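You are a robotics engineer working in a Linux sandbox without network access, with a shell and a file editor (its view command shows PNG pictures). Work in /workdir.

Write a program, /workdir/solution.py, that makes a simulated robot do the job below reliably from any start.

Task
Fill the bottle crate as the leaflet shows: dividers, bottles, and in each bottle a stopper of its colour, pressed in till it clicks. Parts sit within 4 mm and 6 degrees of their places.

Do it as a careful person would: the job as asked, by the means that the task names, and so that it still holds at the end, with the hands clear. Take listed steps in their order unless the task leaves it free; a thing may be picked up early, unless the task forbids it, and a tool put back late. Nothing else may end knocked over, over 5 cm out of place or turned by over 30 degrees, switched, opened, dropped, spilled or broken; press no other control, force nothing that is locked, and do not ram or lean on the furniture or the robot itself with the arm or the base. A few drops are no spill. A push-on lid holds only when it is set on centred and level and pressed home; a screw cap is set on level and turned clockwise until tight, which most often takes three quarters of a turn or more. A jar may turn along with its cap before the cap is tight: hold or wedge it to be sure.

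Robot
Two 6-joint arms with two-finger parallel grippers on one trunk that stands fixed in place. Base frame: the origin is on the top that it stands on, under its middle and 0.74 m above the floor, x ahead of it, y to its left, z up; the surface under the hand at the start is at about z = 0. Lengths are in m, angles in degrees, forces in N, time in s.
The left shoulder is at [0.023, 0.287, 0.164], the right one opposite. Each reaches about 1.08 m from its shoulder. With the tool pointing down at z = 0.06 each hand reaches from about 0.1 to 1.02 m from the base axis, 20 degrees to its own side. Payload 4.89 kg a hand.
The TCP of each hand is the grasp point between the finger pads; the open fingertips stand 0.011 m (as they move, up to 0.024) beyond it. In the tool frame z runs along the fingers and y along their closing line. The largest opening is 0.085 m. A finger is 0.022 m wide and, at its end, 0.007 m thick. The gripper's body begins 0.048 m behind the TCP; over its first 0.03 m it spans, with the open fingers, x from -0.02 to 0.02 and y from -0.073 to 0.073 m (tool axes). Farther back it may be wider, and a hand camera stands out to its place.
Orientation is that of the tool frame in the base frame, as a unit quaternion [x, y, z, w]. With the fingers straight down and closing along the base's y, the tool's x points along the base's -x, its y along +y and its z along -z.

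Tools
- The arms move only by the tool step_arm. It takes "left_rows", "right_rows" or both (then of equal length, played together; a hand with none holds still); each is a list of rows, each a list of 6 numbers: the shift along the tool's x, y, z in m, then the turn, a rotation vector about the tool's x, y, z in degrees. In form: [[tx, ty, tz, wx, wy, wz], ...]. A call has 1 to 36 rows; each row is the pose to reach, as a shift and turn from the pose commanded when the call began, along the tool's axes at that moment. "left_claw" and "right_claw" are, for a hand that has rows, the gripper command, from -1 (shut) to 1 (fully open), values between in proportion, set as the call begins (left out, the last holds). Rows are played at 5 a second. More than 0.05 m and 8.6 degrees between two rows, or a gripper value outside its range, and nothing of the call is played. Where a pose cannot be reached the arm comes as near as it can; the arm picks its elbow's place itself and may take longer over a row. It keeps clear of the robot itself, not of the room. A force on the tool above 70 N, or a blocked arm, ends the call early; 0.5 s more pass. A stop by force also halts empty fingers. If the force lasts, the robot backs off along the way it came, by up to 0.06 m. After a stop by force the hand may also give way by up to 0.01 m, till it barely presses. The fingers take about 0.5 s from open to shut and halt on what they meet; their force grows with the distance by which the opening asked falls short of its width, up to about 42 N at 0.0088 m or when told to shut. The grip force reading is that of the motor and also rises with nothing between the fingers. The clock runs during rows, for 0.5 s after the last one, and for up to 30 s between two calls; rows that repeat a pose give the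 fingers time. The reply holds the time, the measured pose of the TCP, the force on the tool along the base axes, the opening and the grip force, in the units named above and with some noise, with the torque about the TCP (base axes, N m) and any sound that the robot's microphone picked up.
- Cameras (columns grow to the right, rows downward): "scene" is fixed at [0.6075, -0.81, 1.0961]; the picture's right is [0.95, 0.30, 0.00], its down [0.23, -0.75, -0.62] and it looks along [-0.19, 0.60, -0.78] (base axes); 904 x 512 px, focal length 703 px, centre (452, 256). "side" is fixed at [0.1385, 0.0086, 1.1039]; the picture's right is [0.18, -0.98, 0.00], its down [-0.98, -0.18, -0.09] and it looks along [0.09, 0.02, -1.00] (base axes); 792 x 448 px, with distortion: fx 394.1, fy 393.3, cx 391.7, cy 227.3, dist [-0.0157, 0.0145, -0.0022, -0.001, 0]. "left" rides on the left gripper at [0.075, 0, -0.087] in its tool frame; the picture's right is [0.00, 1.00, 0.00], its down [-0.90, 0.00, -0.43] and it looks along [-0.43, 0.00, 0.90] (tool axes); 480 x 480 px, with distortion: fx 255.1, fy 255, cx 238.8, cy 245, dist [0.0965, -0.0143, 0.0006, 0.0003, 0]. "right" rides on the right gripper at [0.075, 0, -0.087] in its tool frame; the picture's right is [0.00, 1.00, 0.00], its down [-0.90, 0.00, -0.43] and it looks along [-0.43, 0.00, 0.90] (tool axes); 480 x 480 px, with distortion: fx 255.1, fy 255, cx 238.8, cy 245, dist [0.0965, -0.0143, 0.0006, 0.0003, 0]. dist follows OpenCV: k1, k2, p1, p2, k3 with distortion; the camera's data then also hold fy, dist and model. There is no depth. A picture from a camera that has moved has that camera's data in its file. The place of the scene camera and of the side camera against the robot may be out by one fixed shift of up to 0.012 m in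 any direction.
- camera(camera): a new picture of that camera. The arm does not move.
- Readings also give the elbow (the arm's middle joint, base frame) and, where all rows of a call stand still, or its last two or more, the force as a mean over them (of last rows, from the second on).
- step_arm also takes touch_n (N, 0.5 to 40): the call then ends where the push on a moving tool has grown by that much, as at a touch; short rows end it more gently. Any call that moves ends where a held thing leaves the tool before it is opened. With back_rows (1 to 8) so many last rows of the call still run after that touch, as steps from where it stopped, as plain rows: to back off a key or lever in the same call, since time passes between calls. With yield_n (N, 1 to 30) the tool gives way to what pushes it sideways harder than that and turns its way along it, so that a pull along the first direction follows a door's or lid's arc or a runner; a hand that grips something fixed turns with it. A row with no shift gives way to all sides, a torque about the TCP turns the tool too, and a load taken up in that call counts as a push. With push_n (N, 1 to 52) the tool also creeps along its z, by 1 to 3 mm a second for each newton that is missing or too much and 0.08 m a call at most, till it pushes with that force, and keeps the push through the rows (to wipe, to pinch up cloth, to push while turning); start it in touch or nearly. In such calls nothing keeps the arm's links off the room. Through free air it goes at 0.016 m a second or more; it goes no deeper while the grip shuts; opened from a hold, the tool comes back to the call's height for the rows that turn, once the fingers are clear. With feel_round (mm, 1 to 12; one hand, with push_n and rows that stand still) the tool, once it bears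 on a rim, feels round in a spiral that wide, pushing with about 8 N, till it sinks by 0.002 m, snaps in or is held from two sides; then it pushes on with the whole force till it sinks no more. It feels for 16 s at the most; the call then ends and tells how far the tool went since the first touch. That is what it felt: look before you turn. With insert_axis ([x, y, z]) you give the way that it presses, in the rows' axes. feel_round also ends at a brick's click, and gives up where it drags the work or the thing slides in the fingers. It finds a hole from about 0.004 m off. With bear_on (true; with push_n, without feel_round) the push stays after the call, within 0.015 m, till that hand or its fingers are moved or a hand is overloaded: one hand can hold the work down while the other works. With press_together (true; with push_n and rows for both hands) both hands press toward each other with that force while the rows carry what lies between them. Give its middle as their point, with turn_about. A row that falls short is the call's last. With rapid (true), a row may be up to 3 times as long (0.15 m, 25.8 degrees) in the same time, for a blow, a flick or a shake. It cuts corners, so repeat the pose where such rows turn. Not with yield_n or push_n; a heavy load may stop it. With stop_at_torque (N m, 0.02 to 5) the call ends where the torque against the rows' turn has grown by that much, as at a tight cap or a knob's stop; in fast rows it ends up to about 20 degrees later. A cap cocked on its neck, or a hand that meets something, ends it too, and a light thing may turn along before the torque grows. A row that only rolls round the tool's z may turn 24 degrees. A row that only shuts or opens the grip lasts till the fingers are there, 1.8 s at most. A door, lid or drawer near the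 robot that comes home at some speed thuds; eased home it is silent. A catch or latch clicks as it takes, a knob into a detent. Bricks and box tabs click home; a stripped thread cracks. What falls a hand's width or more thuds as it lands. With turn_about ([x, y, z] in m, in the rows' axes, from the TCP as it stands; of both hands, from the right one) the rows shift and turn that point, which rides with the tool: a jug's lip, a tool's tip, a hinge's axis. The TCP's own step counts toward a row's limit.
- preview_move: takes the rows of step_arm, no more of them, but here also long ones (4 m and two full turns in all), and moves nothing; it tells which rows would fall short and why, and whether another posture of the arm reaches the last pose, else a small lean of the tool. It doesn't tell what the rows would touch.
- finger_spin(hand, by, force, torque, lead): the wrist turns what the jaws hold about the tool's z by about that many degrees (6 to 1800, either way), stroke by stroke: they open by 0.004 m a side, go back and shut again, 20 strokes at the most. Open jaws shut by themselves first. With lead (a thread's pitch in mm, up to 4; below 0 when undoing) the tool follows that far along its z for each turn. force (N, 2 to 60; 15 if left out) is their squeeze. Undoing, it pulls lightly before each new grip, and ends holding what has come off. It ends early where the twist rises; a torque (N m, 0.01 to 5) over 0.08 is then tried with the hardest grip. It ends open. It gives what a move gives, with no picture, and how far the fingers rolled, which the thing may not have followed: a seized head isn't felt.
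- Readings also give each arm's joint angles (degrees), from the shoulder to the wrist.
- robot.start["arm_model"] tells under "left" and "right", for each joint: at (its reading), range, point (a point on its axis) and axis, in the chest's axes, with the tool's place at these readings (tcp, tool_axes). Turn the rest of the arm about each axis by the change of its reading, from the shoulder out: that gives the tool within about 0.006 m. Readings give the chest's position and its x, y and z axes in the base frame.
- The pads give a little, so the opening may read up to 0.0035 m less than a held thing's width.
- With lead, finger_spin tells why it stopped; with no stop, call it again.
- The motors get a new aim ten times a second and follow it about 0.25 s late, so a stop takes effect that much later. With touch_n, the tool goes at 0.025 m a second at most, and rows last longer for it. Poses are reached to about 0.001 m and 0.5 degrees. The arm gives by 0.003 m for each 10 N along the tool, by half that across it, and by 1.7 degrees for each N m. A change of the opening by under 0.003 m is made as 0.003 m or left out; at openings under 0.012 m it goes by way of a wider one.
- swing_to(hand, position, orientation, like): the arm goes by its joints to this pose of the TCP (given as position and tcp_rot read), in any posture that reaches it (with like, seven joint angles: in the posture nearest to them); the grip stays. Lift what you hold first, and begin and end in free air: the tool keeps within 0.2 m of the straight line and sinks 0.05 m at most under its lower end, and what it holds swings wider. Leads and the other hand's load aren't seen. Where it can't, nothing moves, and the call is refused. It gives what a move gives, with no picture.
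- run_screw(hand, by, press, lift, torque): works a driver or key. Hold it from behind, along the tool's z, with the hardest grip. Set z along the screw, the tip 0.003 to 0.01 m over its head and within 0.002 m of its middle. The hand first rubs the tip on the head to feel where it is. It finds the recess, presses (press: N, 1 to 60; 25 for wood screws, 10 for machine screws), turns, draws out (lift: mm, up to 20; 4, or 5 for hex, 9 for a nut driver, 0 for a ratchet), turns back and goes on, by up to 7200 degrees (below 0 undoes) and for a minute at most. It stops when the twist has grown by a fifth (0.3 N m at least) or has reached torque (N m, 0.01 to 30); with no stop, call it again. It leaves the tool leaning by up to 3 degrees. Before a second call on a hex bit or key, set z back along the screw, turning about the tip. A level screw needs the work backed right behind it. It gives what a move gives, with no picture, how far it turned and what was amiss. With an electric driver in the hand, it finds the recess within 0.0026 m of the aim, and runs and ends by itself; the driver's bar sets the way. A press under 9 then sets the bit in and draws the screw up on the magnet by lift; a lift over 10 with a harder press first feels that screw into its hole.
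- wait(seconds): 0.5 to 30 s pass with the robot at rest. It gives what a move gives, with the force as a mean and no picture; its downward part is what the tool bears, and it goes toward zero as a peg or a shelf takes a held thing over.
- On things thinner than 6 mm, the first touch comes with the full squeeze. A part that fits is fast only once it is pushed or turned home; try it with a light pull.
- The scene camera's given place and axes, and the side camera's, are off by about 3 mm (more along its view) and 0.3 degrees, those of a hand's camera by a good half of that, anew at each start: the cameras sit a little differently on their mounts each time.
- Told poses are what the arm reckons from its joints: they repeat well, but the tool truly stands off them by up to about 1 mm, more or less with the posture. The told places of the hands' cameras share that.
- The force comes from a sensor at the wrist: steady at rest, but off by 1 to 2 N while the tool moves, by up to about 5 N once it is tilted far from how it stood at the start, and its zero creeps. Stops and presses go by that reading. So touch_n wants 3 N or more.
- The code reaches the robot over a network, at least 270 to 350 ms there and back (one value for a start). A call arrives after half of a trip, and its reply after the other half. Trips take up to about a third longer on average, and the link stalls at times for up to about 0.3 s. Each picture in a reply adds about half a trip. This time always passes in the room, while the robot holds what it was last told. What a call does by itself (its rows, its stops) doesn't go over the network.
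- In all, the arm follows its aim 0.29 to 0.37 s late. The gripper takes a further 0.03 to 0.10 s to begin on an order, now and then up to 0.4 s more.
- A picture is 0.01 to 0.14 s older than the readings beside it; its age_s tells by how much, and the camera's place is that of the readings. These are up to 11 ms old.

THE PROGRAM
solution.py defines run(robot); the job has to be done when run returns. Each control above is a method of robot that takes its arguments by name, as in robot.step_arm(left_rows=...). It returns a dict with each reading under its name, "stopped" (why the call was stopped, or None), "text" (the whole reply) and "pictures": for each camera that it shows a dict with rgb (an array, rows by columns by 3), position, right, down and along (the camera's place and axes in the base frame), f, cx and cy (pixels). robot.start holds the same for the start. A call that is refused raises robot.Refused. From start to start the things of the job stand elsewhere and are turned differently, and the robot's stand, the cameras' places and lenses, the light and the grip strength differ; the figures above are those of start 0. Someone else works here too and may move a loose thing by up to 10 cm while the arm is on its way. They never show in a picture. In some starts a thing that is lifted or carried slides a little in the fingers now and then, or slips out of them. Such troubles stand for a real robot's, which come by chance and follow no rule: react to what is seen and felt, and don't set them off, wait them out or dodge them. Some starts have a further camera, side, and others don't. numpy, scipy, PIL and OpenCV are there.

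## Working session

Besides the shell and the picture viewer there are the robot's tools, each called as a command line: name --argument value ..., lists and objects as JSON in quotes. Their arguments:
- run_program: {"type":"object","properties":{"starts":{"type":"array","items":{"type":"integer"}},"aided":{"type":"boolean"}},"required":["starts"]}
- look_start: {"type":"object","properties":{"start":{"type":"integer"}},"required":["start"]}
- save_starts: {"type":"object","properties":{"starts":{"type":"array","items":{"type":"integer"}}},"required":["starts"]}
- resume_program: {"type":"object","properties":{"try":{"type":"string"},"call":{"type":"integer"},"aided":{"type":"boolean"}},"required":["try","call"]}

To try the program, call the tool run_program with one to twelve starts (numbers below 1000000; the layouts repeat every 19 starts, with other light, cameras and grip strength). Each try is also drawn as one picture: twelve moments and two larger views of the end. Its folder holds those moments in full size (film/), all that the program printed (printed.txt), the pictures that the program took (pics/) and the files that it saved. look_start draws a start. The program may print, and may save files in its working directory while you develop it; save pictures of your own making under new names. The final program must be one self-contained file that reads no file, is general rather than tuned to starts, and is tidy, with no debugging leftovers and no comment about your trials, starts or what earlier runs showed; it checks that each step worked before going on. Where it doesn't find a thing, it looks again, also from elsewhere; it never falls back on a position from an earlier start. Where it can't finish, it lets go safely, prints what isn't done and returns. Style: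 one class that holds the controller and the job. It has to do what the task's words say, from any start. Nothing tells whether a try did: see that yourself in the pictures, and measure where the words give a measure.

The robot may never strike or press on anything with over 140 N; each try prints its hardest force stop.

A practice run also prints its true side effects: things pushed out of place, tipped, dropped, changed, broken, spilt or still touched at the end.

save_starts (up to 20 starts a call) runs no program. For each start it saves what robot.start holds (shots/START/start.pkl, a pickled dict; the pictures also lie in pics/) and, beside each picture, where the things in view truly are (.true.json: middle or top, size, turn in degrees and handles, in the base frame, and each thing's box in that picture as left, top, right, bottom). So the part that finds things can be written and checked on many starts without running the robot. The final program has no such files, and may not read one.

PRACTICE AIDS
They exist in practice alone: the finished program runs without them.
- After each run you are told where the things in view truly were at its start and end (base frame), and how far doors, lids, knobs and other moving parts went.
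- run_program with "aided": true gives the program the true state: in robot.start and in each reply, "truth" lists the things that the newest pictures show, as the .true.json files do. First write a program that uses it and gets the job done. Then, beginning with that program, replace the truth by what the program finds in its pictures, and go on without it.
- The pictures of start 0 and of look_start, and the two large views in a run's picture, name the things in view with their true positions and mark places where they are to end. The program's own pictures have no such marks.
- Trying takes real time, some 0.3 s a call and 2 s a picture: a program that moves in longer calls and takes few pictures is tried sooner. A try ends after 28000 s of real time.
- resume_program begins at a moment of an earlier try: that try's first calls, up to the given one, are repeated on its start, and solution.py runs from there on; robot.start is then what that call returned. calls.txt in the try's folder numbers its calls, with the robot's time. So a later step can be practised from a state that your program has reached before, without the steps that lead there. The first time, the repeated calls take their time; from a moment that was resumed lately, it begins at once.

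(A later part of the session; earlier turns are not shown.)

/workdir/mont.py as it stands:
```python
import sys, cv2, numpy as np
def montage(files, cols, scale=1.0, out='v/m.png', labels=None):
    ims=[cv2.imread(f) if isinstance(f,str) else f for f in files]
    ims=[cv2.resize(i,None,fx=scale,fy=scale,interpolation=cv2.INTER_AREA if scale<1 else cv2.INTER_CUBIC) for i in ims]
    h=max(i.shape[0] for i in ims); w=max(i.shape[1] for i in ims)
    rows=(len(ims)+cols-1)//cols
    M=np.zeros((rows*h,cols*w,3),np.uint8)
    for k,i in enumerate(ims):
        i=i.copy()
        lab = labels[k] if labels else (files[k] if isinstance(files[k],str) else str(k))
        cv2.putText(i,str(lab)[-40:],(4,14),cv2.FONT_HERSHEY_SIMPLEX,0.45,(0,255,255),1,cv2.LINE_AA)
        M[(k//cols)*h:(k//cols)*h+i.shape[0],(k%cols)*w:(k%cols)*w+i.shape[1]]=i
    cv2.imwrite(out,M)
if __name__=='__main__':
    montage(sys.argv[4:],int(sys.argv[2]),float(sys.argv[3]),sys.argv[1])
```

View /workdir/v/a.png

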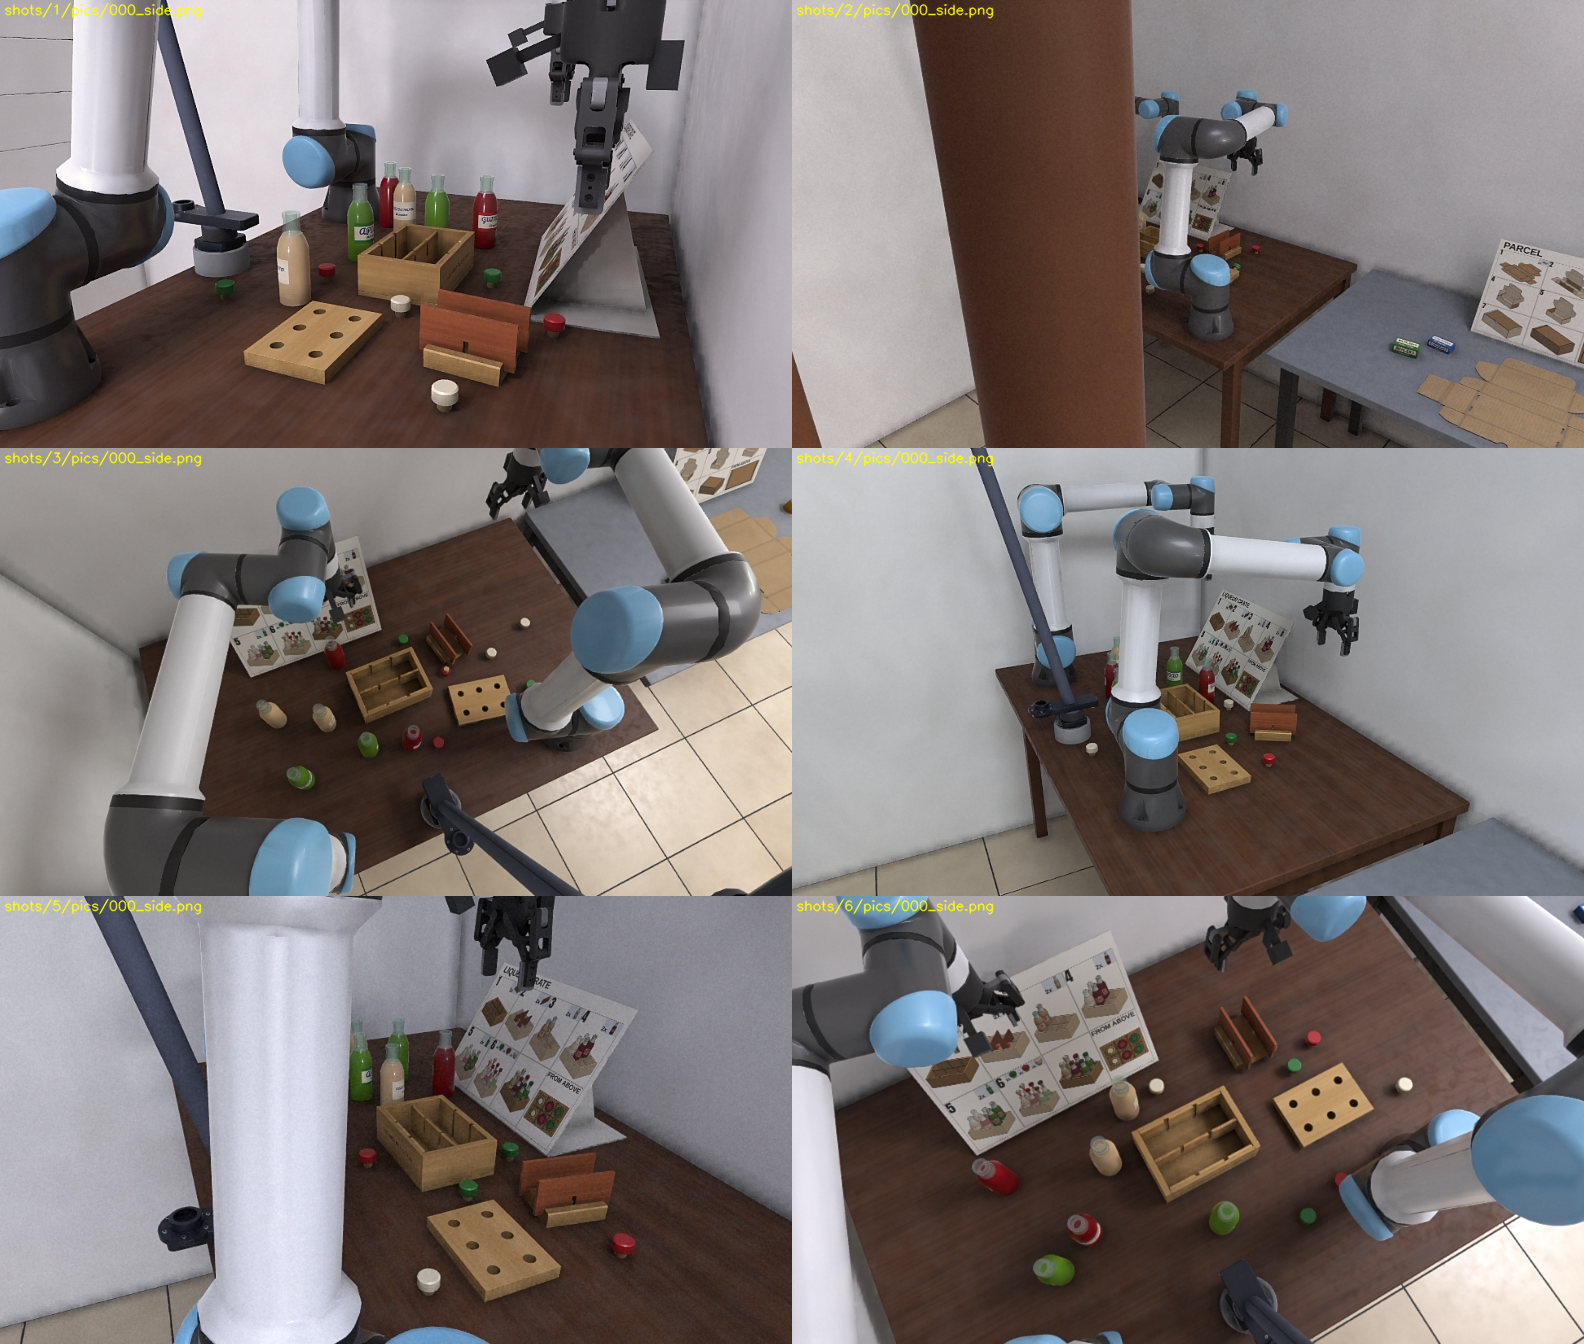

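View /workdir/v/b.png

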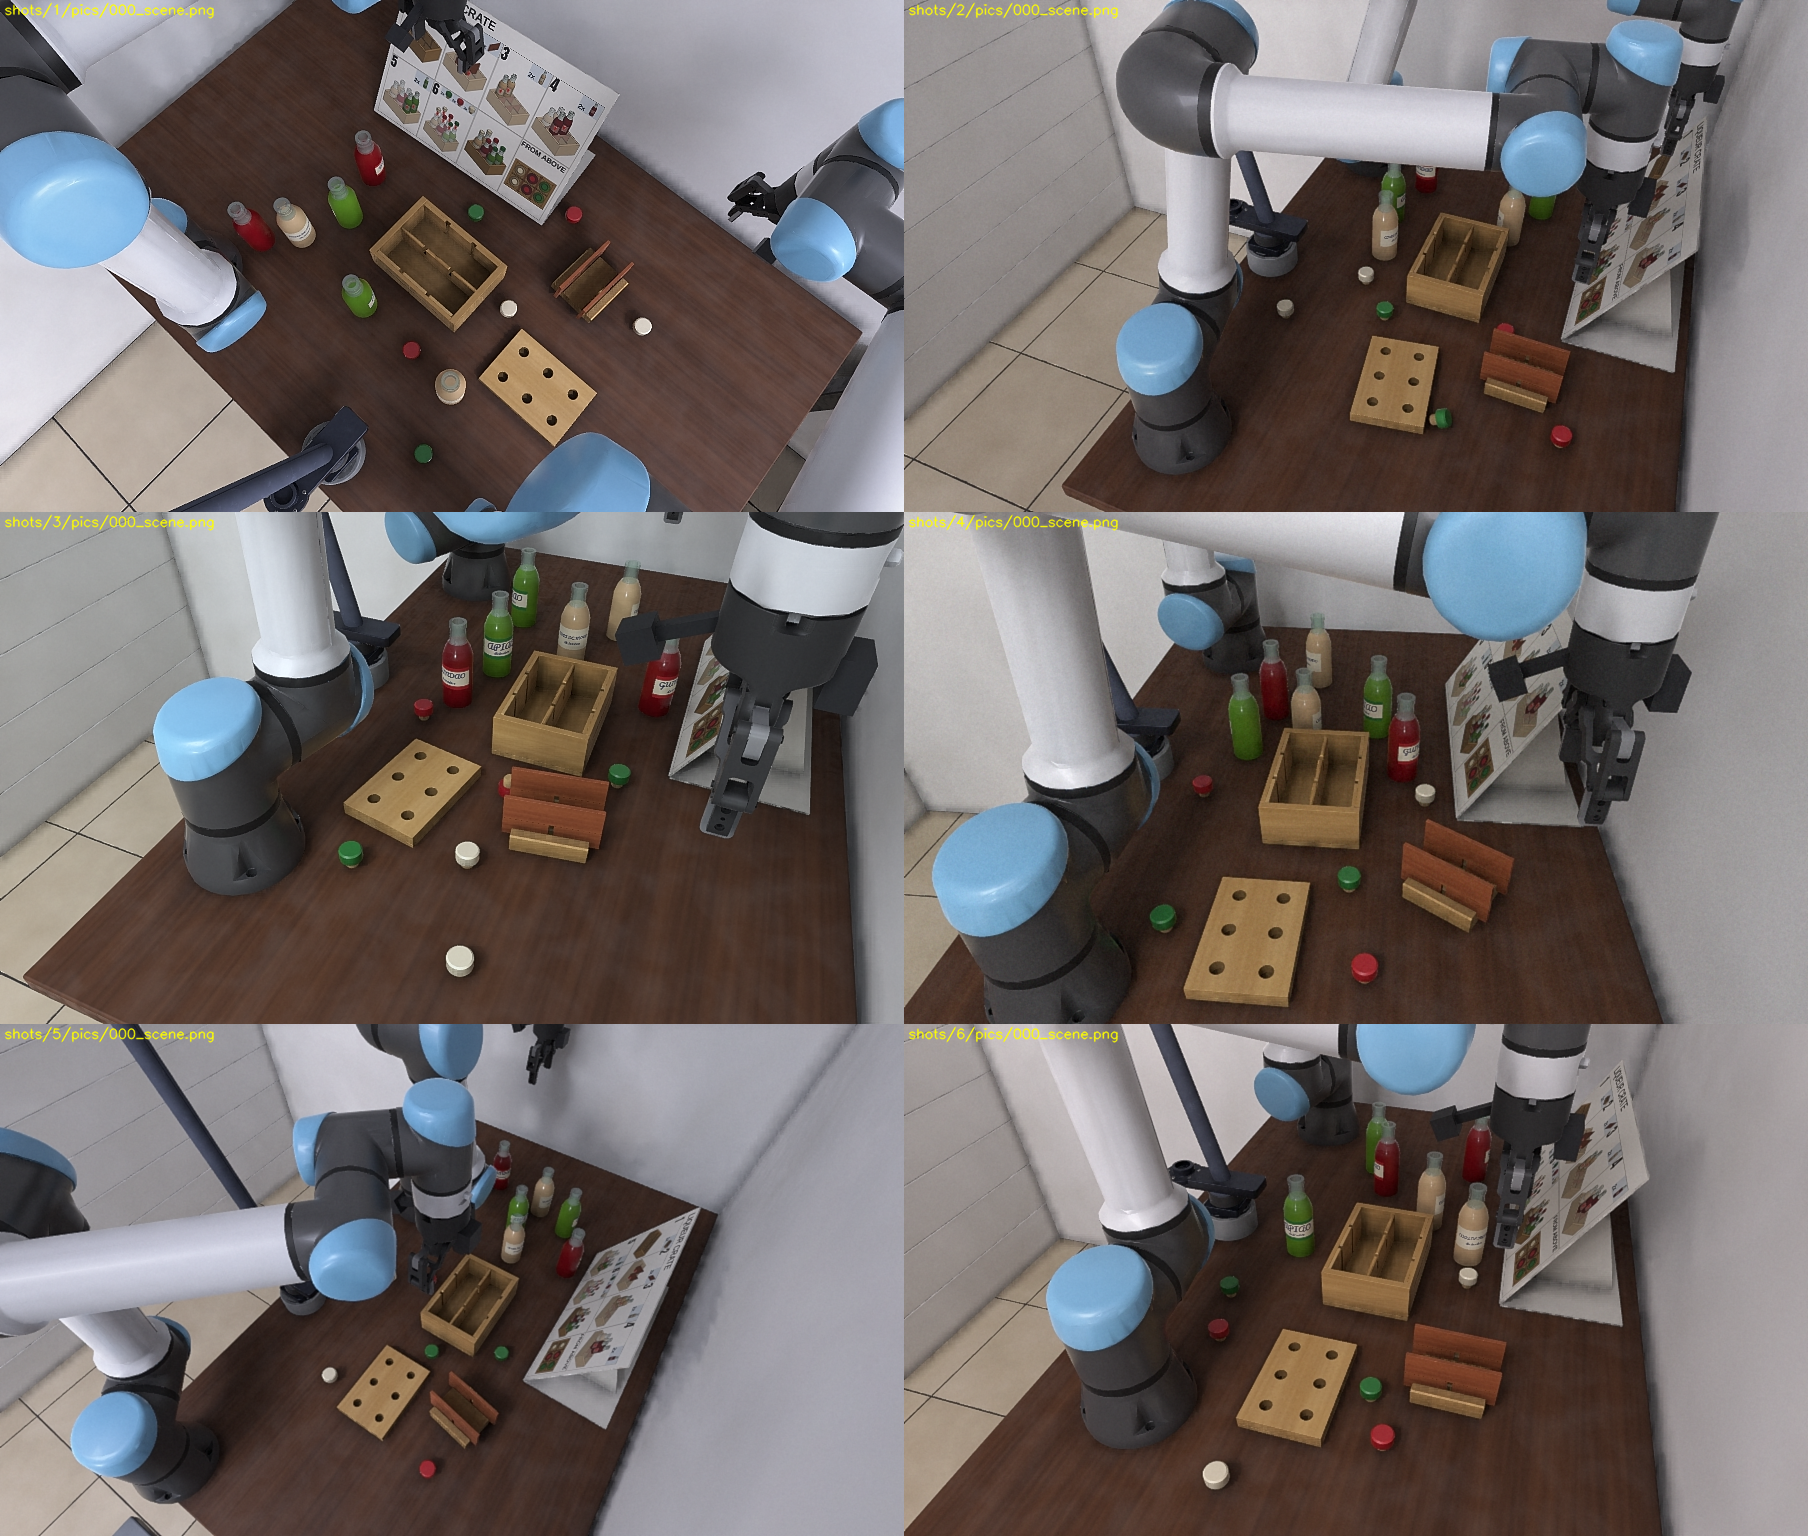

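```bash
cd /workdir; cat > lay.py <<'EOF'
import json,glob,pickle,sys
def truth(s):
    T={}
    for f in glob.glob(f'shots/{s}/pics/*.true.json'):
        for t in json.load(open(f))['things']:
            T[(t['name'],tuple(t['centre']))]=t
    return sorted(T.values(),key=lambda t:(t['name'].split()[-1],t['name']))
if __name__=='__main__':
  for s in map(int,sys.argv[1:]):
    d=pickle.load(open(f'shots/{s}/start.pkl','rb'))
    print('==',s,'L',d['left_position'],'R',d['right_position'],'chest',d['chest position'], 'hand f',d['pictures']['left']['f'],d['pictures']['left']['rgb'].shape)
    print('   '+'; '.join(f"{''.join(w[:3] for w in t['name'].split() if w!='liqueur')} {t['centre'][0]:.3f},{t['centre'][1]:.3f}"+(f" y{t['yaw']:.0f}" if 'bottle' not in t['name'] and ('stopper' not in t['name'] or t['tilt']) else '')+(f" T{t['tilt']}" if t['tilt'] else '') for t in truth(s)))
EOF
python3 lay.py $(seq 0 18); python3 -c "
from lay import *
S=set()
for s in range(19):
    for t in truth(s): S.add((t['name'],tuple(t['size']),tuple(t['foot_top_z']),t['tilt'],tuple(sorted(t.keys()))))
for x in sorted(S): print(x[:4])
"; python3 mont.py v/a.png 3 0.7 shots/{7,8,9,10,11,12,13,14,15,16,17,18}/pics/000_scene.png
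```

```text
== 0 L [0.5419, 0.1457, 0.3492] R [0.5112, -0.3808, 0.2582] chest [-0.0002, 0.0001, 0.164] hand f 255.1 (480, 480, 3)
   crebot 0.354,0.149; crebot 0.482,0.242; grebot 0.096,0.117; grebot 0.196,0.394; redbot 0.185,0.103; redbot 0.518,-0.087; slodiv 0.569,-0.204 y-28; slodiv 0.543,-0.254 y-28; lea 0.674,0.110 y-90; divrac 0.556,-0.229 y-28; cresto 0.161,-0.057; cresto 0.157,-0.165; gresto 0.434,-0.353; gresto 0.136,-0.108; redsto 0.362,-0.148; redsto 0.280,-0.414 y177 T62
== 1 L [0.5566, 0.2555, 0.314] R [0.6531, -0.282, 0.2722] chest [-0.0, 0.0001, 0.1639] hand f 255.1 (480, 480, 3)
   crebot 0.208,-0.076; crebot 0.235,0.330; grebot 0.324,0.290; grebot 0.217,0.147; redbot 0.419,0.319; redbot 0.178,0.382; slodiv 0.523,-0.112 y-5; slodiv 0.519,-0.168 y-5; lea 0.636,0.218 y-85; divrac 0.521,-0.140 y-5; cresto 0.385,-0.059; cresto 0.520,-0.259; gresto 0.099,-0.113; gresto 0.486,0.109; redsto 0.213,0.021; redsto 0.609,-0.033
== 2 L [0.6656, 0.2853, 0.2816] R [0.5785, -0.1672, 0.3455] chest [0.0001, -0.0002, 0.1639] hand f 255.1 (480, 480, 3)
   stoblo 0.340,-0.206; crebot 0.201,0.105; crebot 0.423,0.243; grebot 0.176,0.220; grebot 0.469,0.358; redbot 0.209,0.356; slodiv 0.532,-0.090 y-2; slodiv 0.531,-0.146 y-2; lea 0.674,0.210 y-90; divrac 0.531,-0.118 y-2; cresto 0.199,0.011; cresto 0.095,-0.129; gresto 0.430,-0.250 y106 T62; gresto 0.266,-0.065; redsto 0.614,-0.216; redsto 0.483,-0.036
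== 3 L [0.4678, 0.0799, 0.3419] R [0.5776, -0.4392, 0.322] chest [-0.0002, 0.0001, 0.164] hand f 255.1 (480, 480, 3)
   crebot 0.332,0.193; crebot 0.398,0.319; grebot 0.218,0.110; grebot 0.207,0.300; redbot 0.188,-0.002; redbot 0.500,0.101; botcra 0.360,-0.010; slodiv 0.415,-0.205 y9; slodiv 0.424,-0.261 y9; lea 0.648,0.143 y-91; cresto 0.337,-0.333; cresto 0.385,-0.478; gresto 0.200,-0.388; gresto 0.483,-0.109; redsto 0.342,-0.185 y-169 T180; redsto 0.155,-0.069
== 4 L [0.518, 0.215, 0.3627] R [0.5966, -0.3509, 0.2906] chest [0.0002, -0.0, 0.1639] hand f 255.1 (480, 480, 3)
   crebot 0.269,0.092; crebot 0.259,0.324; grebot 0.167,0.063; grebot 0.389,0.149; redbot 0.192,0.194; redbot 0.438,0.023; slodiv 0.528,-0.208 y-31; slodiv 0.499,-0.255 y-31; lea 0.619,0.125 y-89; divrac 0.514,-0.232 y-31; cresto 0.016,-0.124; cresto 0.476,-0.050; gresto 0.374,-0.238; gresto 0.149,-0.325; redsto 0.123,-0.059; redsto 0.405,-0.375
== 5 L [0.2047, 0.789, 0.2679] R [0.3862, 0.0422, 0.3659] chest [-0.0, -0.0002, 0.164] hand f 255.1 (480, 480, 3)
   stoblo 0.314,-0.085; crebot 0.364,0.390; crebot 0.354,0.579; grebot 0.327,0.483; grebot 0.446,0.547; redbot 0.505,0.426; redbot 0.207,0.612; botcra 0.360,0.190; slodiv 0.486,-0.009 y-11; slodiv 0.476,-0.064 y-11; divrac 0.481,-0.036 y-11; cresto 0.196,-0.125; gresto 0.484,0.121; gresto 0.350,0.041; redsto 0.483,-0.167; redsto 0.236,0.202
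== 6 L [0.5316, 0.1792, 0.353] R [0.501, -0.2534, 0.2909] chest [0.0, 0.0001, 0.1639] hand f 255.1 (480, 480, 3)
   crebot 0.451,0.023; crebot 0.364,0.107; grebot 0.218,0.279; grebot 0.155,-0.034; redbot 0.257,0.200; redbot 0.425,0.304; slodiv 0.469,-0.242 y-1; slodiv 0.468,-0.298 y-1; lea 0.608,0.127 y-88; divrac 0.468,-0.270 y-1; cresto 0.218,-0.504; cresto 0.460,-0.051; gresto 0.084,-0.182; gresto 0.364,-0.325; redsto 0.399,-0.396; redsto 0.111,-0.278
== 7 L [0.56, 0.0397, 0.316] R [0.5081, -0.4905, 0.2665] chest [-0.0001, -0.0, 0.1639] hand f 255.1 (480, 480, 3)
   crebot 0.378,0.211; crebot 0.098,0.083; grebot 0.495,0.024; grebot 0.263,0.260; redbot 0.185,0.053; redbot 0.412,0.052; slodiv 0.487,-0.328 y-17; slodiv 0.470,-0.382 y-17; lea 0.661,0.035 y-94; divrac 0.478,-0.355 y-17; cresto 0.459,-0.457; cresto 0.485,-0.201; gresto 0.155,-0.138; gresto 0.265,-0.256; redsto 0.336,-0.250; redsto 0.447,-0.257
== 8 L [0.4635, 0.1027, 0.3639] R [0.5634, -0.3707, 0.3521] chest [0.0002, 0.0001, 0.164] hand f 255.1 (480, 480, 3)
   crebot 0.225,0.370; crebot 0.288,0.224; grebot 0.213,0.149; grebot 0.424,0.494; redbot 0.521,0.171; redbot 0.501,-0.101; botcra 0.360,-0.010; slodiv 0.498,-0.195 y-2; slodiv 0.496,-0.251 y-2; lea 0.661,0.143 y-90; cresto 0.226,-0.397; cresto 0.138,-0.233; gresto 0.048,-0.192; gresto 0.250,-0.143; redsto 0.534,-0.320; redsto 0.191,-0.091
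== 9 L [0.5108, 0.2313, 0.3674] R [0.6878, -0.3283, 0.272] chest [-0.0, 0.0, 0.1641] hand f 255.1 (480, 480, 3)
   crebot 0.162,-0.150; crebot 0.458,0.362; grebot 0.424,0.170; grebot 0.191,-0.043; redbot 0.267,0.269; redbot 0.434,0.248; slodiv 0.563,-0.182 y29; slodiv 0.590,-0.231 y29; lea 0.631,0.190 y-86; divrac 0.576,-0.207 y29; cresto 0.404,-0.161; cresto 0.282,-0.160; gresto 0.552,-0.106; gresto 0.199,-0.218; redsto 0.489,-0.329; redsto 0.112,-0.309
== 10 L [0.6399, 0.0987, 0.2824] R [0.575, -0.55, 0.2852] chest [-0.0001, 0.0, 0.164] hand f 255.1 (480, 480, 3)
   crebot 0.229,-0.024; crebot 0.382,0.252; grebot 0.254,0.332; grebot 0.337,0.056; redbot 0.228,0.247; redbot 0.499,0.069; slodiv 0.563,-0.244 y13; slodiv 0.576,-0.298 y13; lea 0.658,0.058 y-87; divrac 0.570,-0.271 y13; cresto 0.449,-0.283; cresto 0.210,-0.387; gresto 0.328,-0.531; gresto 0.229,-0.197; redsto 0.462,-0.376; redsto 0.485,-0.053
== 11 L [0.5354, 0.169, 0.3201] R [0.5947, -0.4765, 0.2731] chest [0.0001, -0.0001, 0.1639] hand f 255.1 (480, 480, 3)
   crebot 0.446,0.284; crebot 0.513,0.066; grebot 0.255,0.250; grebot 0.381,0.383; redbot 0.143,0.134; redbot 0.359,0.197; slodiv 0.565,-0.188 y-12; slodiv 0.554,-0.243 y-12; lea 0.673,0.106 y-91; divrac 0.560,-0.215 y-12; cresto 0.203,-0.070; cresto 0.444,-0.207; gresto 0.189,-0.337; gresto 0.554,-0.364; redsto 0.182,-0.162; redsto 0.490,-0.417
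== 12 L [0.5245, 0.1991, 0.3508] R [0.5813, -0.2913, 0.3226] chest [-0.0, -0.0001, 0.164] hand f 255.1 (480, 480, 3)
   crebot 0.197,0.047; crebot 0.497,0.161; grebot 0.385,0.380; grebot 0.320,0.159; redbot 0.374,0.245; redbot 0.524,-0.124; slodiv 0.505,-0.197 y0; slodiv 0.505,-0.253 y0; lea 0.668,0.140 y-88; divrac 0.505,-0.225 y0; cresto 0.215,-0.035; cresto 0.649,-0.242; gresto 0.225,-0.120; gresto 0.147,-0.338; redsto 0.121,-0.158; redsto 0.551,-0.318
== 13 L [0.5117, 0.2294, 0.3109] R [0.5624, -0.2601, 0.3409] chest [-0.0, -0.0, 0.1639] hand f 255.1 (480, 480, 3)
   crebot 0.190,0.062; crebot 0.127,0.176; grebot 0.403,0.143; grebot 0.486,0.428; redbot 0.246,0.343; redbot 0.497,0.219; slodiv 0.565,-0.182 y8; slodiv 0.573,-0.238 y8; lea 0.655,0.116 y-92; divrac 0.569,-0.210 y8; cresto 0.443,-0.418; cresto 0.222,-0.070; gresto 0.116,-0.127; gresto 0.393,-0.165; redsto 0.474,-0.286; redsto 0.264,-0.177 y-110 T62
== 14 L [0.5597, 0.0433, 0.3086] R [0.5757, -0.4886, 0.2806] chest [0.0002, 0.0, 0.1643] hand f 255.1 (480, 480, 3)
   crebot 0.217,-0.040; crebot 0.460,0.140; grebot 0.476,-0.016; grebot 0.158,0.139; redbot 0.338,0.164; redbot 0.454,0.253; slodiv 0.505,-0.247 y0; slodiv 0.505,-0.303 y0; lea 0.644,0.025 y-91; divrac 0.505,-0.275 y0; cresto 0.129,-0.304; cresto 0.478,-0.407; gresto 0.722,-0.227; gresto 0.202,-0.223; redsto 0.396,-0.211; redsto 0.403,-0.357
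== 15 L [0.6061, 0.1945, 0.298] R [0.5932, -0.3, 0.2803] chest [0.0001, 0.0001, 0.1639] hand f 255.1 (480, 480, 3)
   crebot 0.240,-0.007; crebot 0.232,0.269; grebot 0.423,0.046; grebot 0.192,-0.095; redbot 0.366,0.175; redbot 0.452,0.210; slodiv 0.594,-0.219 y-11; slodiv 0.584,-0.274 y-11; lea 0.636,0.071 y-88; divrac 0.589,-0.246 y-11; cresto 0.468,-0.479; cresto 0.482,-0.269; gresto 0.494,-0.077; gresto 0.163,-0.341; redsto 0.419,-0.337; redsto 0.226,-0.209
== 16 L [0.5266, 0.1941, 0.3287] R [0.5493, -0.3452, 0.283] chest [-0.0001, -0.0001, 0.1641] hand f 255.1 (480, 480, 3)
   crebot 0.229,0.034; crebot 0.436,0.270; grebot 0.523,0.374; grebot 0.127,0.080; redbot 0.411,0.376; redbot 0.495,0.112; slodiv 0.468,-0.188 y-14; slodiv 0.454,-0.242 y-14; lea 0.658,0.096 y-91; divrac 0.461,-0.215 y-14; cresto 0.324,-0.161; cresto 0.440,-0.440; gresto 0.412,-0.334; gresto 0.589,-0.178; redsto 0.198,-0.064; redsto 0.119,-0.251
== 17 L [0.5478, 0.4086, 0.3181] R [0.3874, -0.0037, 0.3604] chest [-0.0002, -0.0001, 0.1637] hand f 255.1 (480, 480, 3)
   crebot 0.185,0.179; crebot 0.424,0.271; grebot 0.433,0.546; grebot 0.214,0.314; redbot 0.381,0.434; redbot 0.472,0.372; botcra 0.360,0.090; slodiv 0.480,-0.128 y3; slodiv 0.483,-0.184 y3; lea 0.648,0.177 y-96; cresto 0.298,-0.317; cresto 0.469,0.016; gresto 0.217,-0.061; gresto 0.150,-0.245; redsto 0.190,-0.140; redsto 0.089,-0.243
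== 18 L [0.4741, 0.029, 0.2934] R [0.5097, -0.408, 0.3048] chest [-0.0, 0.0002, 0.164] hand f 255.1 (480, 480, 3)
   crebot 0.505,-0.045; crebot 0.345,0.142; grebot 0.482,-0.164; grebot 0.222,0.070; redbot 0.435,0.309; redbot 0.459,0.057; botcra 0.360,-0.110; slodiv 0.522,-0.279 y-8; slodiv 0.513,-0.334 y-8; lea 0.667,0.028 y-90; divrac 0.517,-0.307 y-8; cresto 0.656,-0.304; cresto 0.206,-0.044; gresto 0.440,-0.449; redsto 0.387,-0.526; redsto 0.185,-0.244
('bottle crate', (0.204, 0.142, 0.07), (0.0, 0.07), 0)
('bottle crate', (0.204, 0.142, 0.07), (0.0, 0.07), 0)
('cream liqueur bottle', (0.05, 0.05, 0.15), (0.0, 0.15), 0)
('cream liqueur bottle', (0.05, 0.05, 0.15), (0.0, 0.15), 0)
('cream stopper', (0.03, 0.03, 0.03), (0.0, 0.03), 0)
('cream stopper', (0.03, 0.03, 0.03), (0.0, 0.03), 0)
('divider rack', (0.1, 0.096, 0.026), (0.0, 0.026), 0)
('divider rack', (0.1, 0.096, 0.026), (0.0, 0.026), 0)
('green liqueur bottle', (0.05, 0.05, 0.15), (0.0, 0.15), 0)
('green liqueur bottle', (0.05, 0.05, 0.15), (0.0, 0.15), 0)
('green stopper', (0.03, 0.03, 0.03), (-0.009, 0.036), 62)
('green stopper', (0.03, 0.03, 0.03), (0.0, 0.03), 0)
('green stopper', (0.03, 0.03, 0.03), (0.0, 0.03), 0)
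('leaflet', (0.42, 0.193, 0.265), (0.0, 0.265), 0)
('red liqueur bottle', (0.05, 0.05, 0.15), (0.0, 0.15), 0)
('red liqueur bottle', (0.05, 0.05, 0.15), (0.0, 0.15), 0)
('red stopper', (0.03, 0.03, 0.03), (-0.009, 0.036), 62)
('red stopper', (0.03, 0.03, 0.03), (0.0, 0.03), 0)
('red stopper', (0.03, 0.03, 0.03), (0.0, 0.03), 0)
('red stopper', (0.03, 0.03, 0.03), (0.0, 0.03), 180)
('slotted divider', (0.127, 0.006, 0.064), (0.012, 0.076), 0)
('slotted divider', (0.127, 0.006, 0.064), (0.012, 0.076), 0)
('stopper block', (0.17, 0.118, 0.02), (0.0, 0.02), 0)
```

View /workdir/v/a.png

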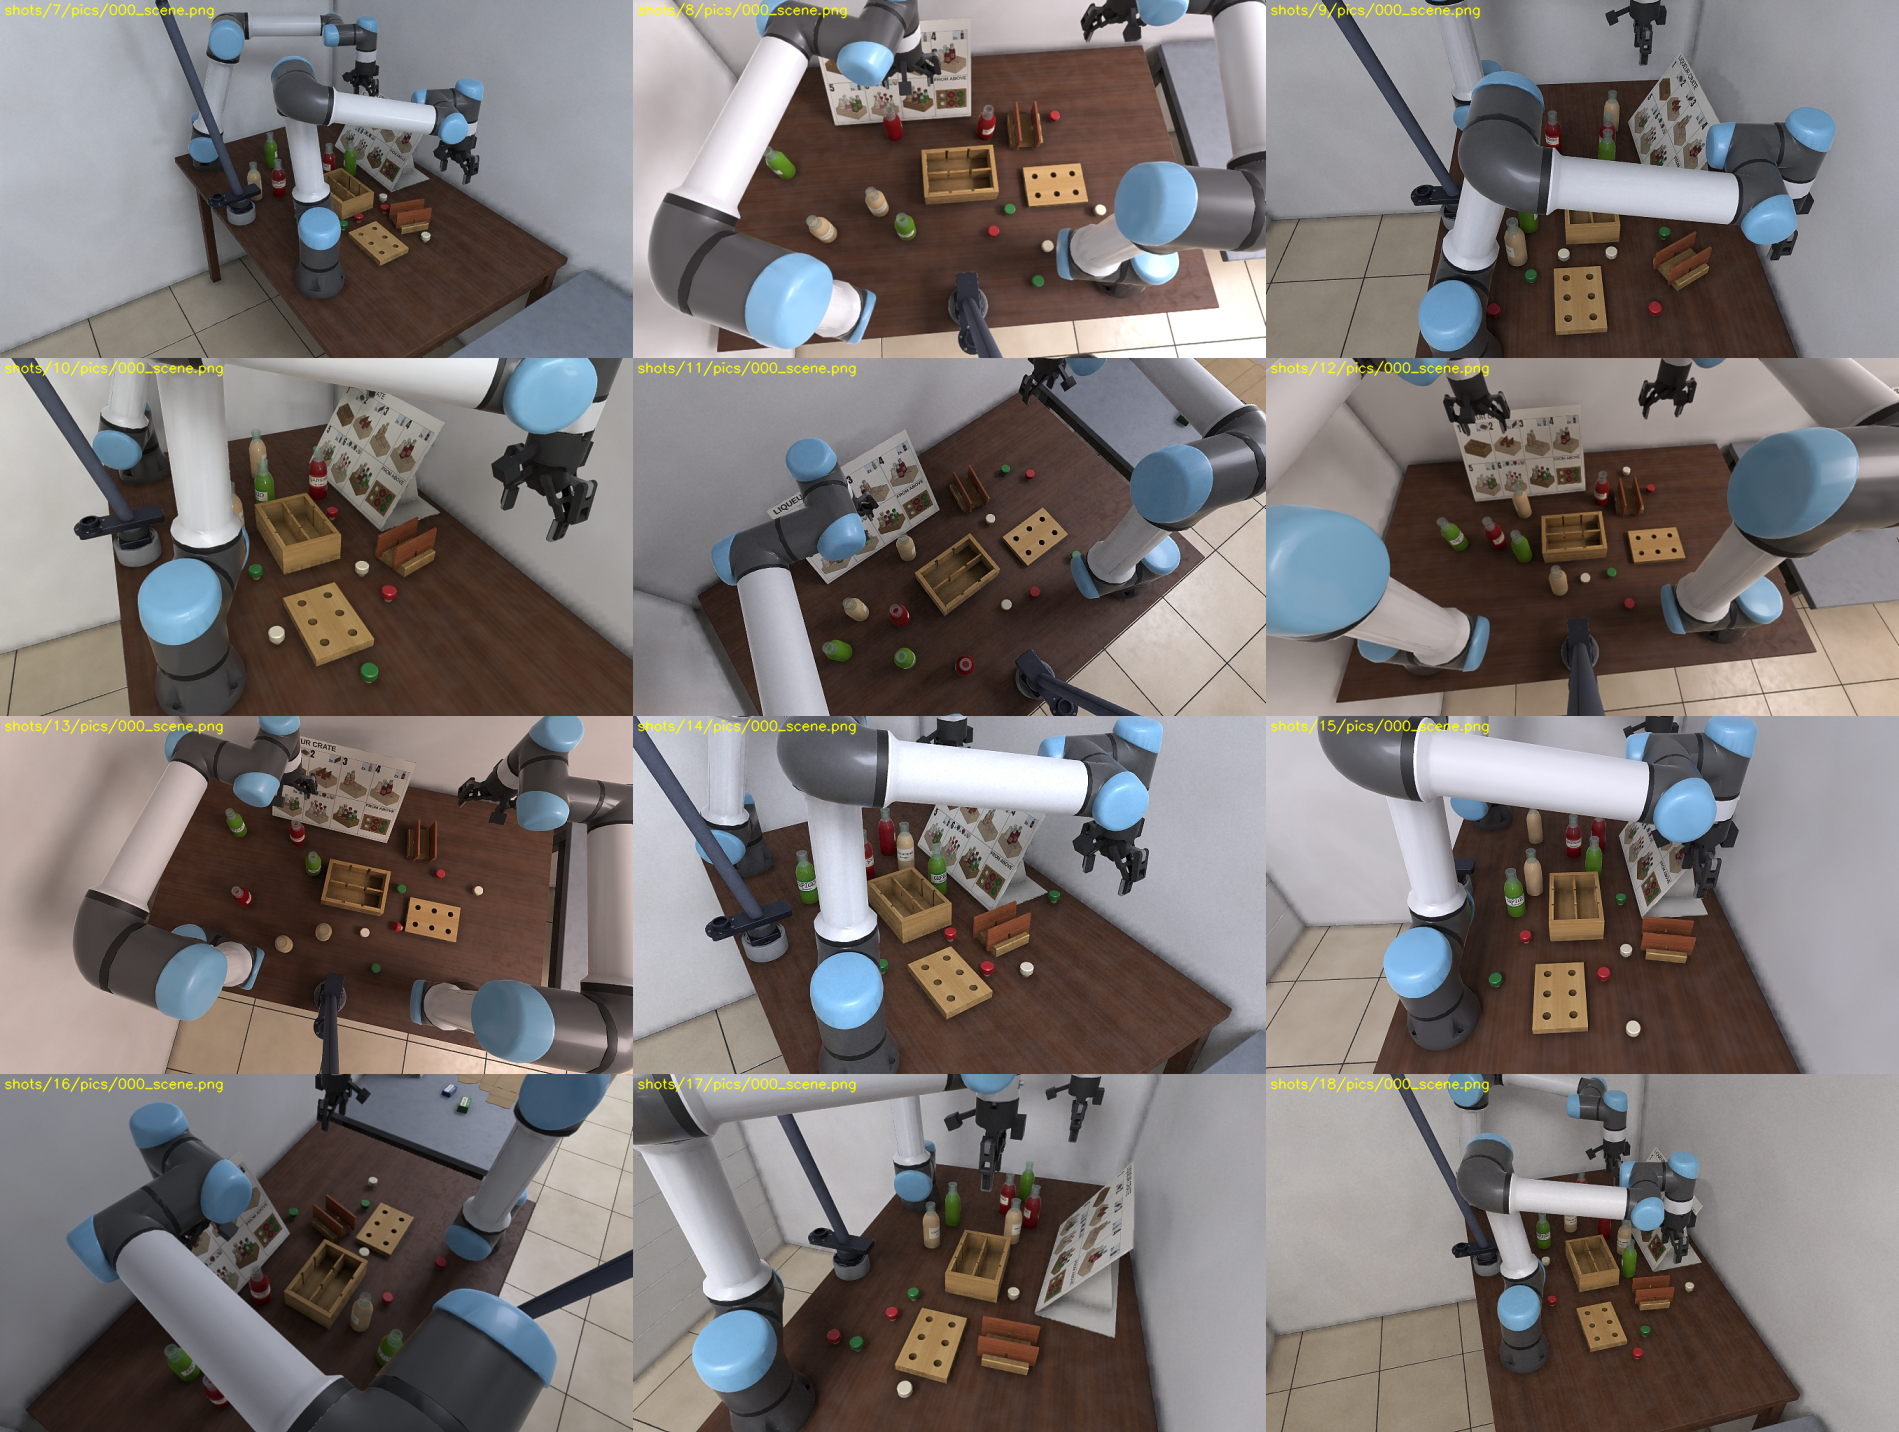

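look_start --start 1

```text
t: 0.0
left_position: [0.5566, 0.2555, 0.314]
left_tcp_rot: [-0.001, 1.0, 0.0, 0.0]
left_wrist_force: [0.0, 0.0, 0.0]
left_torque: [0.0, 0.0, 0.0]
left_gripper_width: 0.0851
left_grip_force: 0.0
left_joint angles: [3.5, 2.0, 0.0, 92.8, 94.8, 90.0, 3.6]
left_elbow: [0.0751, 0.4121, 0.589]
right_position: [0.6531, -0.282, 0.2722]
right_tcp_rot: [0.0, 1.0, 0.0, 0.0]
right_wrist_force: [0.0, 0.0, 0.0]
right_torque: [0.0, 0.0, 0.0]
right_gripper_width: 0.0851
right_grip_force: 0.1
right_joint angles: [0.4, 14.6, 0.0, 84.4, 99.0, 90.0, 0.4]
right_elbow: [0.1671, -0.4119, 0.5754]
chest position: [-0.0, 0.0001, 0.1639]
chest axes: [[1.0, 0.0, 0.0], [0.0, 1.0, 0.0], [0.0, 0.0, 1.0]]
pictures: runs/002_start1/pics/000_scene.png, runs/002_start1/pics/000_right.png, runs/002_start1/pics/000_left.png, runs/002_start1/pics/000_side.png
```

View /workdir/runs/002_start1/pics/000_scene.png

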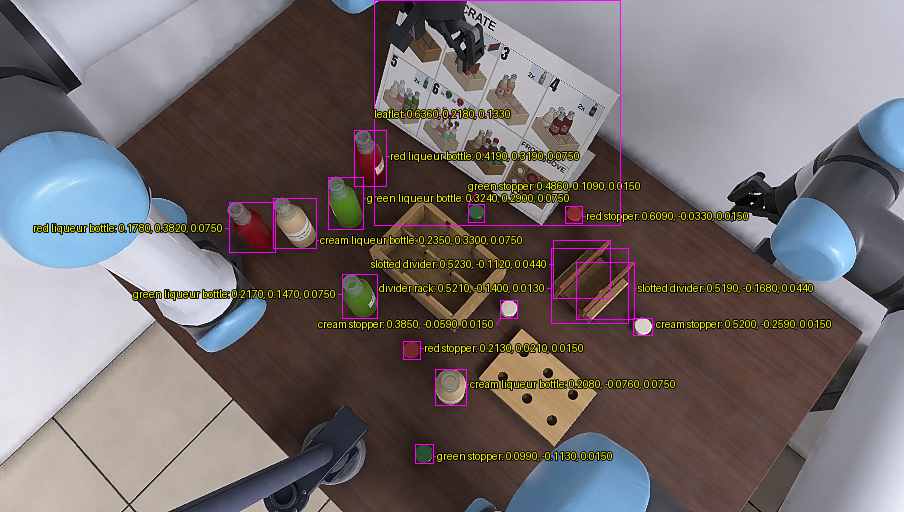

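```bash
cd /workdir; cat > base.py <<'EOF'
import numpy as np, cv2, pickle
from scipy.spatial.transform import Rotation as Rot, Slerp
DOWN=np.diag([-1.,1,-1])
def rz(a): return Rot.from_euler('z',a,degrees=True).as_matrix()
def ry(a): return Rot.from_euler('y',a,degrees=True).as_matrix()
def rx(a): return Rot.from_euler('x',a,degrees=True).as_matrix()
def down(yaw=0,pitch=0): return rz(yaw)@ry(-pitch)@DOWN
class B:
    def __init__(s,robot):
        s.r=robot; s.last=robot.start; s.n=0
        s.cmd={h:(np.array(robot.start[h+'_position']),Rot.from_quat(robot.start[h+'_tcp_rot']).as_matrix()) for h in('left','right')}
    def meas(s,h): return np.array(s.last[h+'_position']),Rot.from_quat(s.last[h+'_tcp_rot']).as_matrix()
    def move(s,h,p,R=None,step=0.04,rstep=8,hold=1,claw=None,**kw):
        p0,R0=s.cmd[h]; p=np.array(p,float); R=R0 if R is None else R
        rv=Rot.from_matrix(R0.T@R).as_rotvec(degrees=True); d=R0.T@(p-p0)
        n=max(1,int(np.ceil(max(np.linalg.norm(d)/step,np.linalg.norm(rv)/rstep))))
        rows=[list(np.r_[d,rv]*k/n) for k in range(1,n+1)]
        rows+= [rows[-1]]*hold
        a={h+'_rows':rows}
        if claw is not None: a[h+'_claw']=claw
        s.last=s.r.step_arm(**a,**kw)
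        s.cmd[h]=(p,R) if not s.last['stopped'] else s.meas(h)
        return s.last
    def pic(s,c,name):
        r=s.r.camera(camera=c); p=r['pictures'][c]
        pickle.dump({k:v for k,v in r.items()},open(name+'.pkl','wb'))
        cv2.imwrite(name+'.png',p['rgb'][...,::-1]); return r
EOF
cat base.py > solution.py; cat >> solution.py <<'EOF'
def run(robot):
    b=B(robot)
    print(robot.start.keys())
    r=b.move('left',[0.45,0.218,0.36],down(0))
    print(r['text']); print(r.keys(), r['pictures'].keys())
    r=b.move('left',[0.42,0.218,0.33],down(0,15))
    r=b.pic('left','leaf0'); print(r['text'])
    b.move('left',[0.50,0.12,0.22],down(0,15)); b.pic('left','leaf1')
    b.move('left',[0.50,0.31,0.22],down(0,15)); b.pic('left','leaf2')
    b.move('left',[0.57,0.12,0.28],down(0,15)); b.pic('left','leaf3')
    b.move('left',[0.57,0.31,0.28],down(0,15)); b.pic('left','leaf4')
    b.move('left',[0.36,0.1,0.3],down(0,0));
    b.move('left',[0.36,0.1,0.14],down(0,0)); b.pic('left','crate0')
    b.move('left',[0.36,0.1,0.14],down(0,-20)); b.pic('left','crate1')
    b.move('left',[0.36,0.1,0.2],down(0,0));
    b.move('left',[0.42,0.32,0.2],down(0,0)); b.pic('left','bot0')
    b.move('left',[0.42,0.32,0.165],down(0,0)); b.pic('left','bot1')
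    b.move('left',[0.42,0.32,0.3],down(0,0));
    b.move('right',[0.52,-0.14,0.2],down(0,0)); b.pic('right','div0')
    b.move('right',[0.52,-0.14,0.12],down(0,0)); b.pic('right','div1')
    b.move('right',[0.52,-0.259,0.2],down(0,0)); 
    b.move('right',[0.52,-0.259,0.06],down(0,0)); b.pic('right','st0')
    b.move('right',[0.52,-0.259,0.2],down(0,0)); 
    b.move('right',[0.52,-0.259,0.13],down(90,25)); b.pic('right','div2')
    b.move('right',[0.52,-0.259,0.3],down(0,0)); 
    r=robot.preview_move(right_rows=[[0.4,0,0.1,0,0,0],[0.45,0.2,0.25,0,0,0]]); print(r)
EOF
```

```text
(no output)
```

run_program --starts '[1]' --aided true

```text
start 1: the program ran to its end; ended at 50 s after 34 calls; force stops 0; side effects: none; picture: runs/003_start1/film.png
truly, at the start (base frame, m): slotted divider middle [0.523, -0.112, 0.044], turned -5.0 degrees; slotted divider middle [0.519, -0.168, 0.044], turned -5.0 degrees; cream liqueur bottle middle [0.208, -0.076, 0.075], turned -72.0 degrees; cream liqueur bottle middle [0.235, 0.33, 0.075], turned 3.0 degrees; red liqueur bottle middle [0.419, 0.319, 0.075], turned 69.0 degrees; red liqueur bottle middle [0.178, 0.382, 0.075], turned 176.0 degrees; green liqueur bottle middle [0.324, 0.29, 0.075], turned -178.0 degrees; green liqueur bottle middle [0.217, 0.147, 0.075], turned 85.0 degrees; cream stopper middle [0.385, -0.059, 0.015], turned -160.0 degrees; cream stopper middle [0.52, -0.259, 0.015], turned -161.0 degrees; red stopper middle [0.213, 0.021, 0.015], turned 131.0 degrees; red stopper middle [0.609, -0.033, 0.015], turned -74.0 degrees; green stopper middle [0.099, -0.113, 0.015], turned -15.0 degrees; green stopper middle [0.486, 0.109, 0.015], turned 135.0 degrees; leaflet middle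 [0.636, 0.218, 0.133], turned -85.0 degrees; divider rack middle [0.521, -0.14, 0.013], turned -5.0 degrees
truly, at the end (base frame, m): slotted divider middle [0.523, -0.112, 0.044], turned -5.0 degrees; slotted divider middle [0.519, -0.168, 0.044], turned -5.0 degrees; cream liqueur bottle middle [0.208, -0.076, 0.075], turned -72.0 degrees; cream liqueur bottle middle [0.235, 0.33, 0.075], turned 3.0 degrees; red liqueur bottle middle [0.419, 0.319, 0.075], turned 69.0 degrees; red liqueur bottle middle [0.178, 0.382, 0.075], turned 176.0 degrees; green liqueur bottle middle [0.324, 0.29, 0.075], turned -178.0 degrees; green liqueur bottle middle [0.217, 0.147, 0.075], turned 85.0 degrees; cream stopper middle [0.385, -0.059, 0.015], turned -160.0 degrees; cream stopper middle [0.52, -0.259, 0.015], turned -161.0 degrees; red stopper middle [0.213, 0.021, 0.015], turned 131.0 degrees; red stopper middle [0.609, -0.033, 0.015], turned -74.0 degrees; green stopper middle [0.099, -0.113, 0.015], turned -15.0 degrees; green stopper middle [0.486, 0.109, 0.015], turned 135.0 degrees; divider rack middle [0.521, -0.14, 0.013], turned -5.0 degrees; leaflet middle [0.636, 0.218, 0.133], turned -85.0 degrees
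a turn about the tool's z of", 'chest position', 'chest axes', 'truth', 'pictures']) dict_keys([])
taken
{'stopped': None, 'text': 'every row is in reach', 'every row is in reach': '', 'truth': [{'name': 'slotted divider', 'centre': [0.523, -0.112, 0.044], 'size': [0.127, 0.006, 0.064], 'yaw': -5.0, 'tilt': 0, 'foot_top_z': [0.012, 0.076]}, {'name': 'slotted divider', 'centre': [0.519, -0.168, 0.044], 'size': [0.127, 0.006, 0.064], 'yaw': -5.0, 'tilt': 0, 'foot_top_z': [0.012, 0.076]}, {'name': 'cream liqueur bottle', 'centre': [0.208, -0.076, 0.075], 'size': [0.05, 0.05, 0.15], 'yaw': -72.0, 'tilt': 0, 'foot_top_z': [0.0, 0.15]}, {'name': 'cream liqueur bottle', 'centre': [0.235, 0.33, 0.075], 'size': [0.05, 0.05, 0.15], 'yaw': 3.0, 'tilt': 0, 'foot_top_z': [0.0, 0.15]}, {'name': 'red liqueur bottle', 'centre': [0.419, 0.319, 0.075], 'size': [0.05, 0.05, 0.15], 'yaw': 69.0, 'tilt': 0, 'foot_top_z': [0.0, 0.15]}, {'name': 'red liqueur bottle', 'centre': [0.178, 0.382, 0.075], 'size': [0.05, 0.05, 0.15], 'yaw': 176.0, 'tilt': 0, 'foot_top_z': [0.0, 0.15]}, {'name': 'green liqueur bottle', 'centre': [0.324, 0.29, 0.075], 'size': [0.05, 0.05, 0.15], 'yaw': -178.0, 'tilt': 0, 'foot_top_z': [0.0, 0.15]}, {'name': 'green liqueur bottle', 'centre': [0.217, 0.147, 0.075], 'size': [0.05, 0.05, 0.15], 'yaw': 85.0, 'tilt': 0, 'foot_top_z': [0.0, 0.15]}, {'name': 'cream stopper', 'centre': [0.385, -0.059, 0.015], 'size': [0.03, 0.03, 0.03], 'yaw': -160.0, 'tilt': 0, 'foot_top_z': [0.0, 0.03]}, {'name': 'cream stopper', 'centre': [0.52, -0.259, 0.015], 'size': [0.03, 0.03, 0.03], 'yaw': -161.0, 'tilt': 0, 'foot_top_z': [0.0, 0.03]}, {'name': 'red stopper', 'centre': [0.213, 0.021, 0.015], 'size': [0.03, 0.03, 0.03], 'yaw': 131.0, 'tilt': 0, 'foot_top_z': [0.0, 0.03]}, {'name': 'red stopper',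 'centre': [0.609, -0.033, 0.015], 'size': [0.03, 0.03, 0.03], 'yaw': -74.0, 'tilt': 0, 'foot_top_z': [0.0, 0.03]}, {'name': 'green stopper', 'centre': [0.099, -0.113, 0.015], 'size': [0.03, 0.03, 0.03], 'yaw': -15.0, 'tilt': 0, 'foot_top_z': [0.0, 0.03]}, {'name': 'green stopper', 'centre': [0.486, 0.109, 0.015], 'size': [0.03, 0.03, 0.03], 'yaw': 135.0, 'tilt': 0, 'foot_top_z': [0.0, 0.03]}, {'name': 'divider rack', 'centre': [0.521, -0.14, 0.013], 'size': [0.1, 0.096, 0.026], 'yaw': -5.0, 'tilt': 0, 'foot_top_z': [0.0, 0.026]}, {'name': 'leaflet', 'centre': [0.636, 0.218, 0.133], 'size': [0.42, 0.193, 0.265], 'yaw': -85.0, 'tilt': 0, 'foot_top_z': [0.0, 0.265]}], 'pictures': {}}
```

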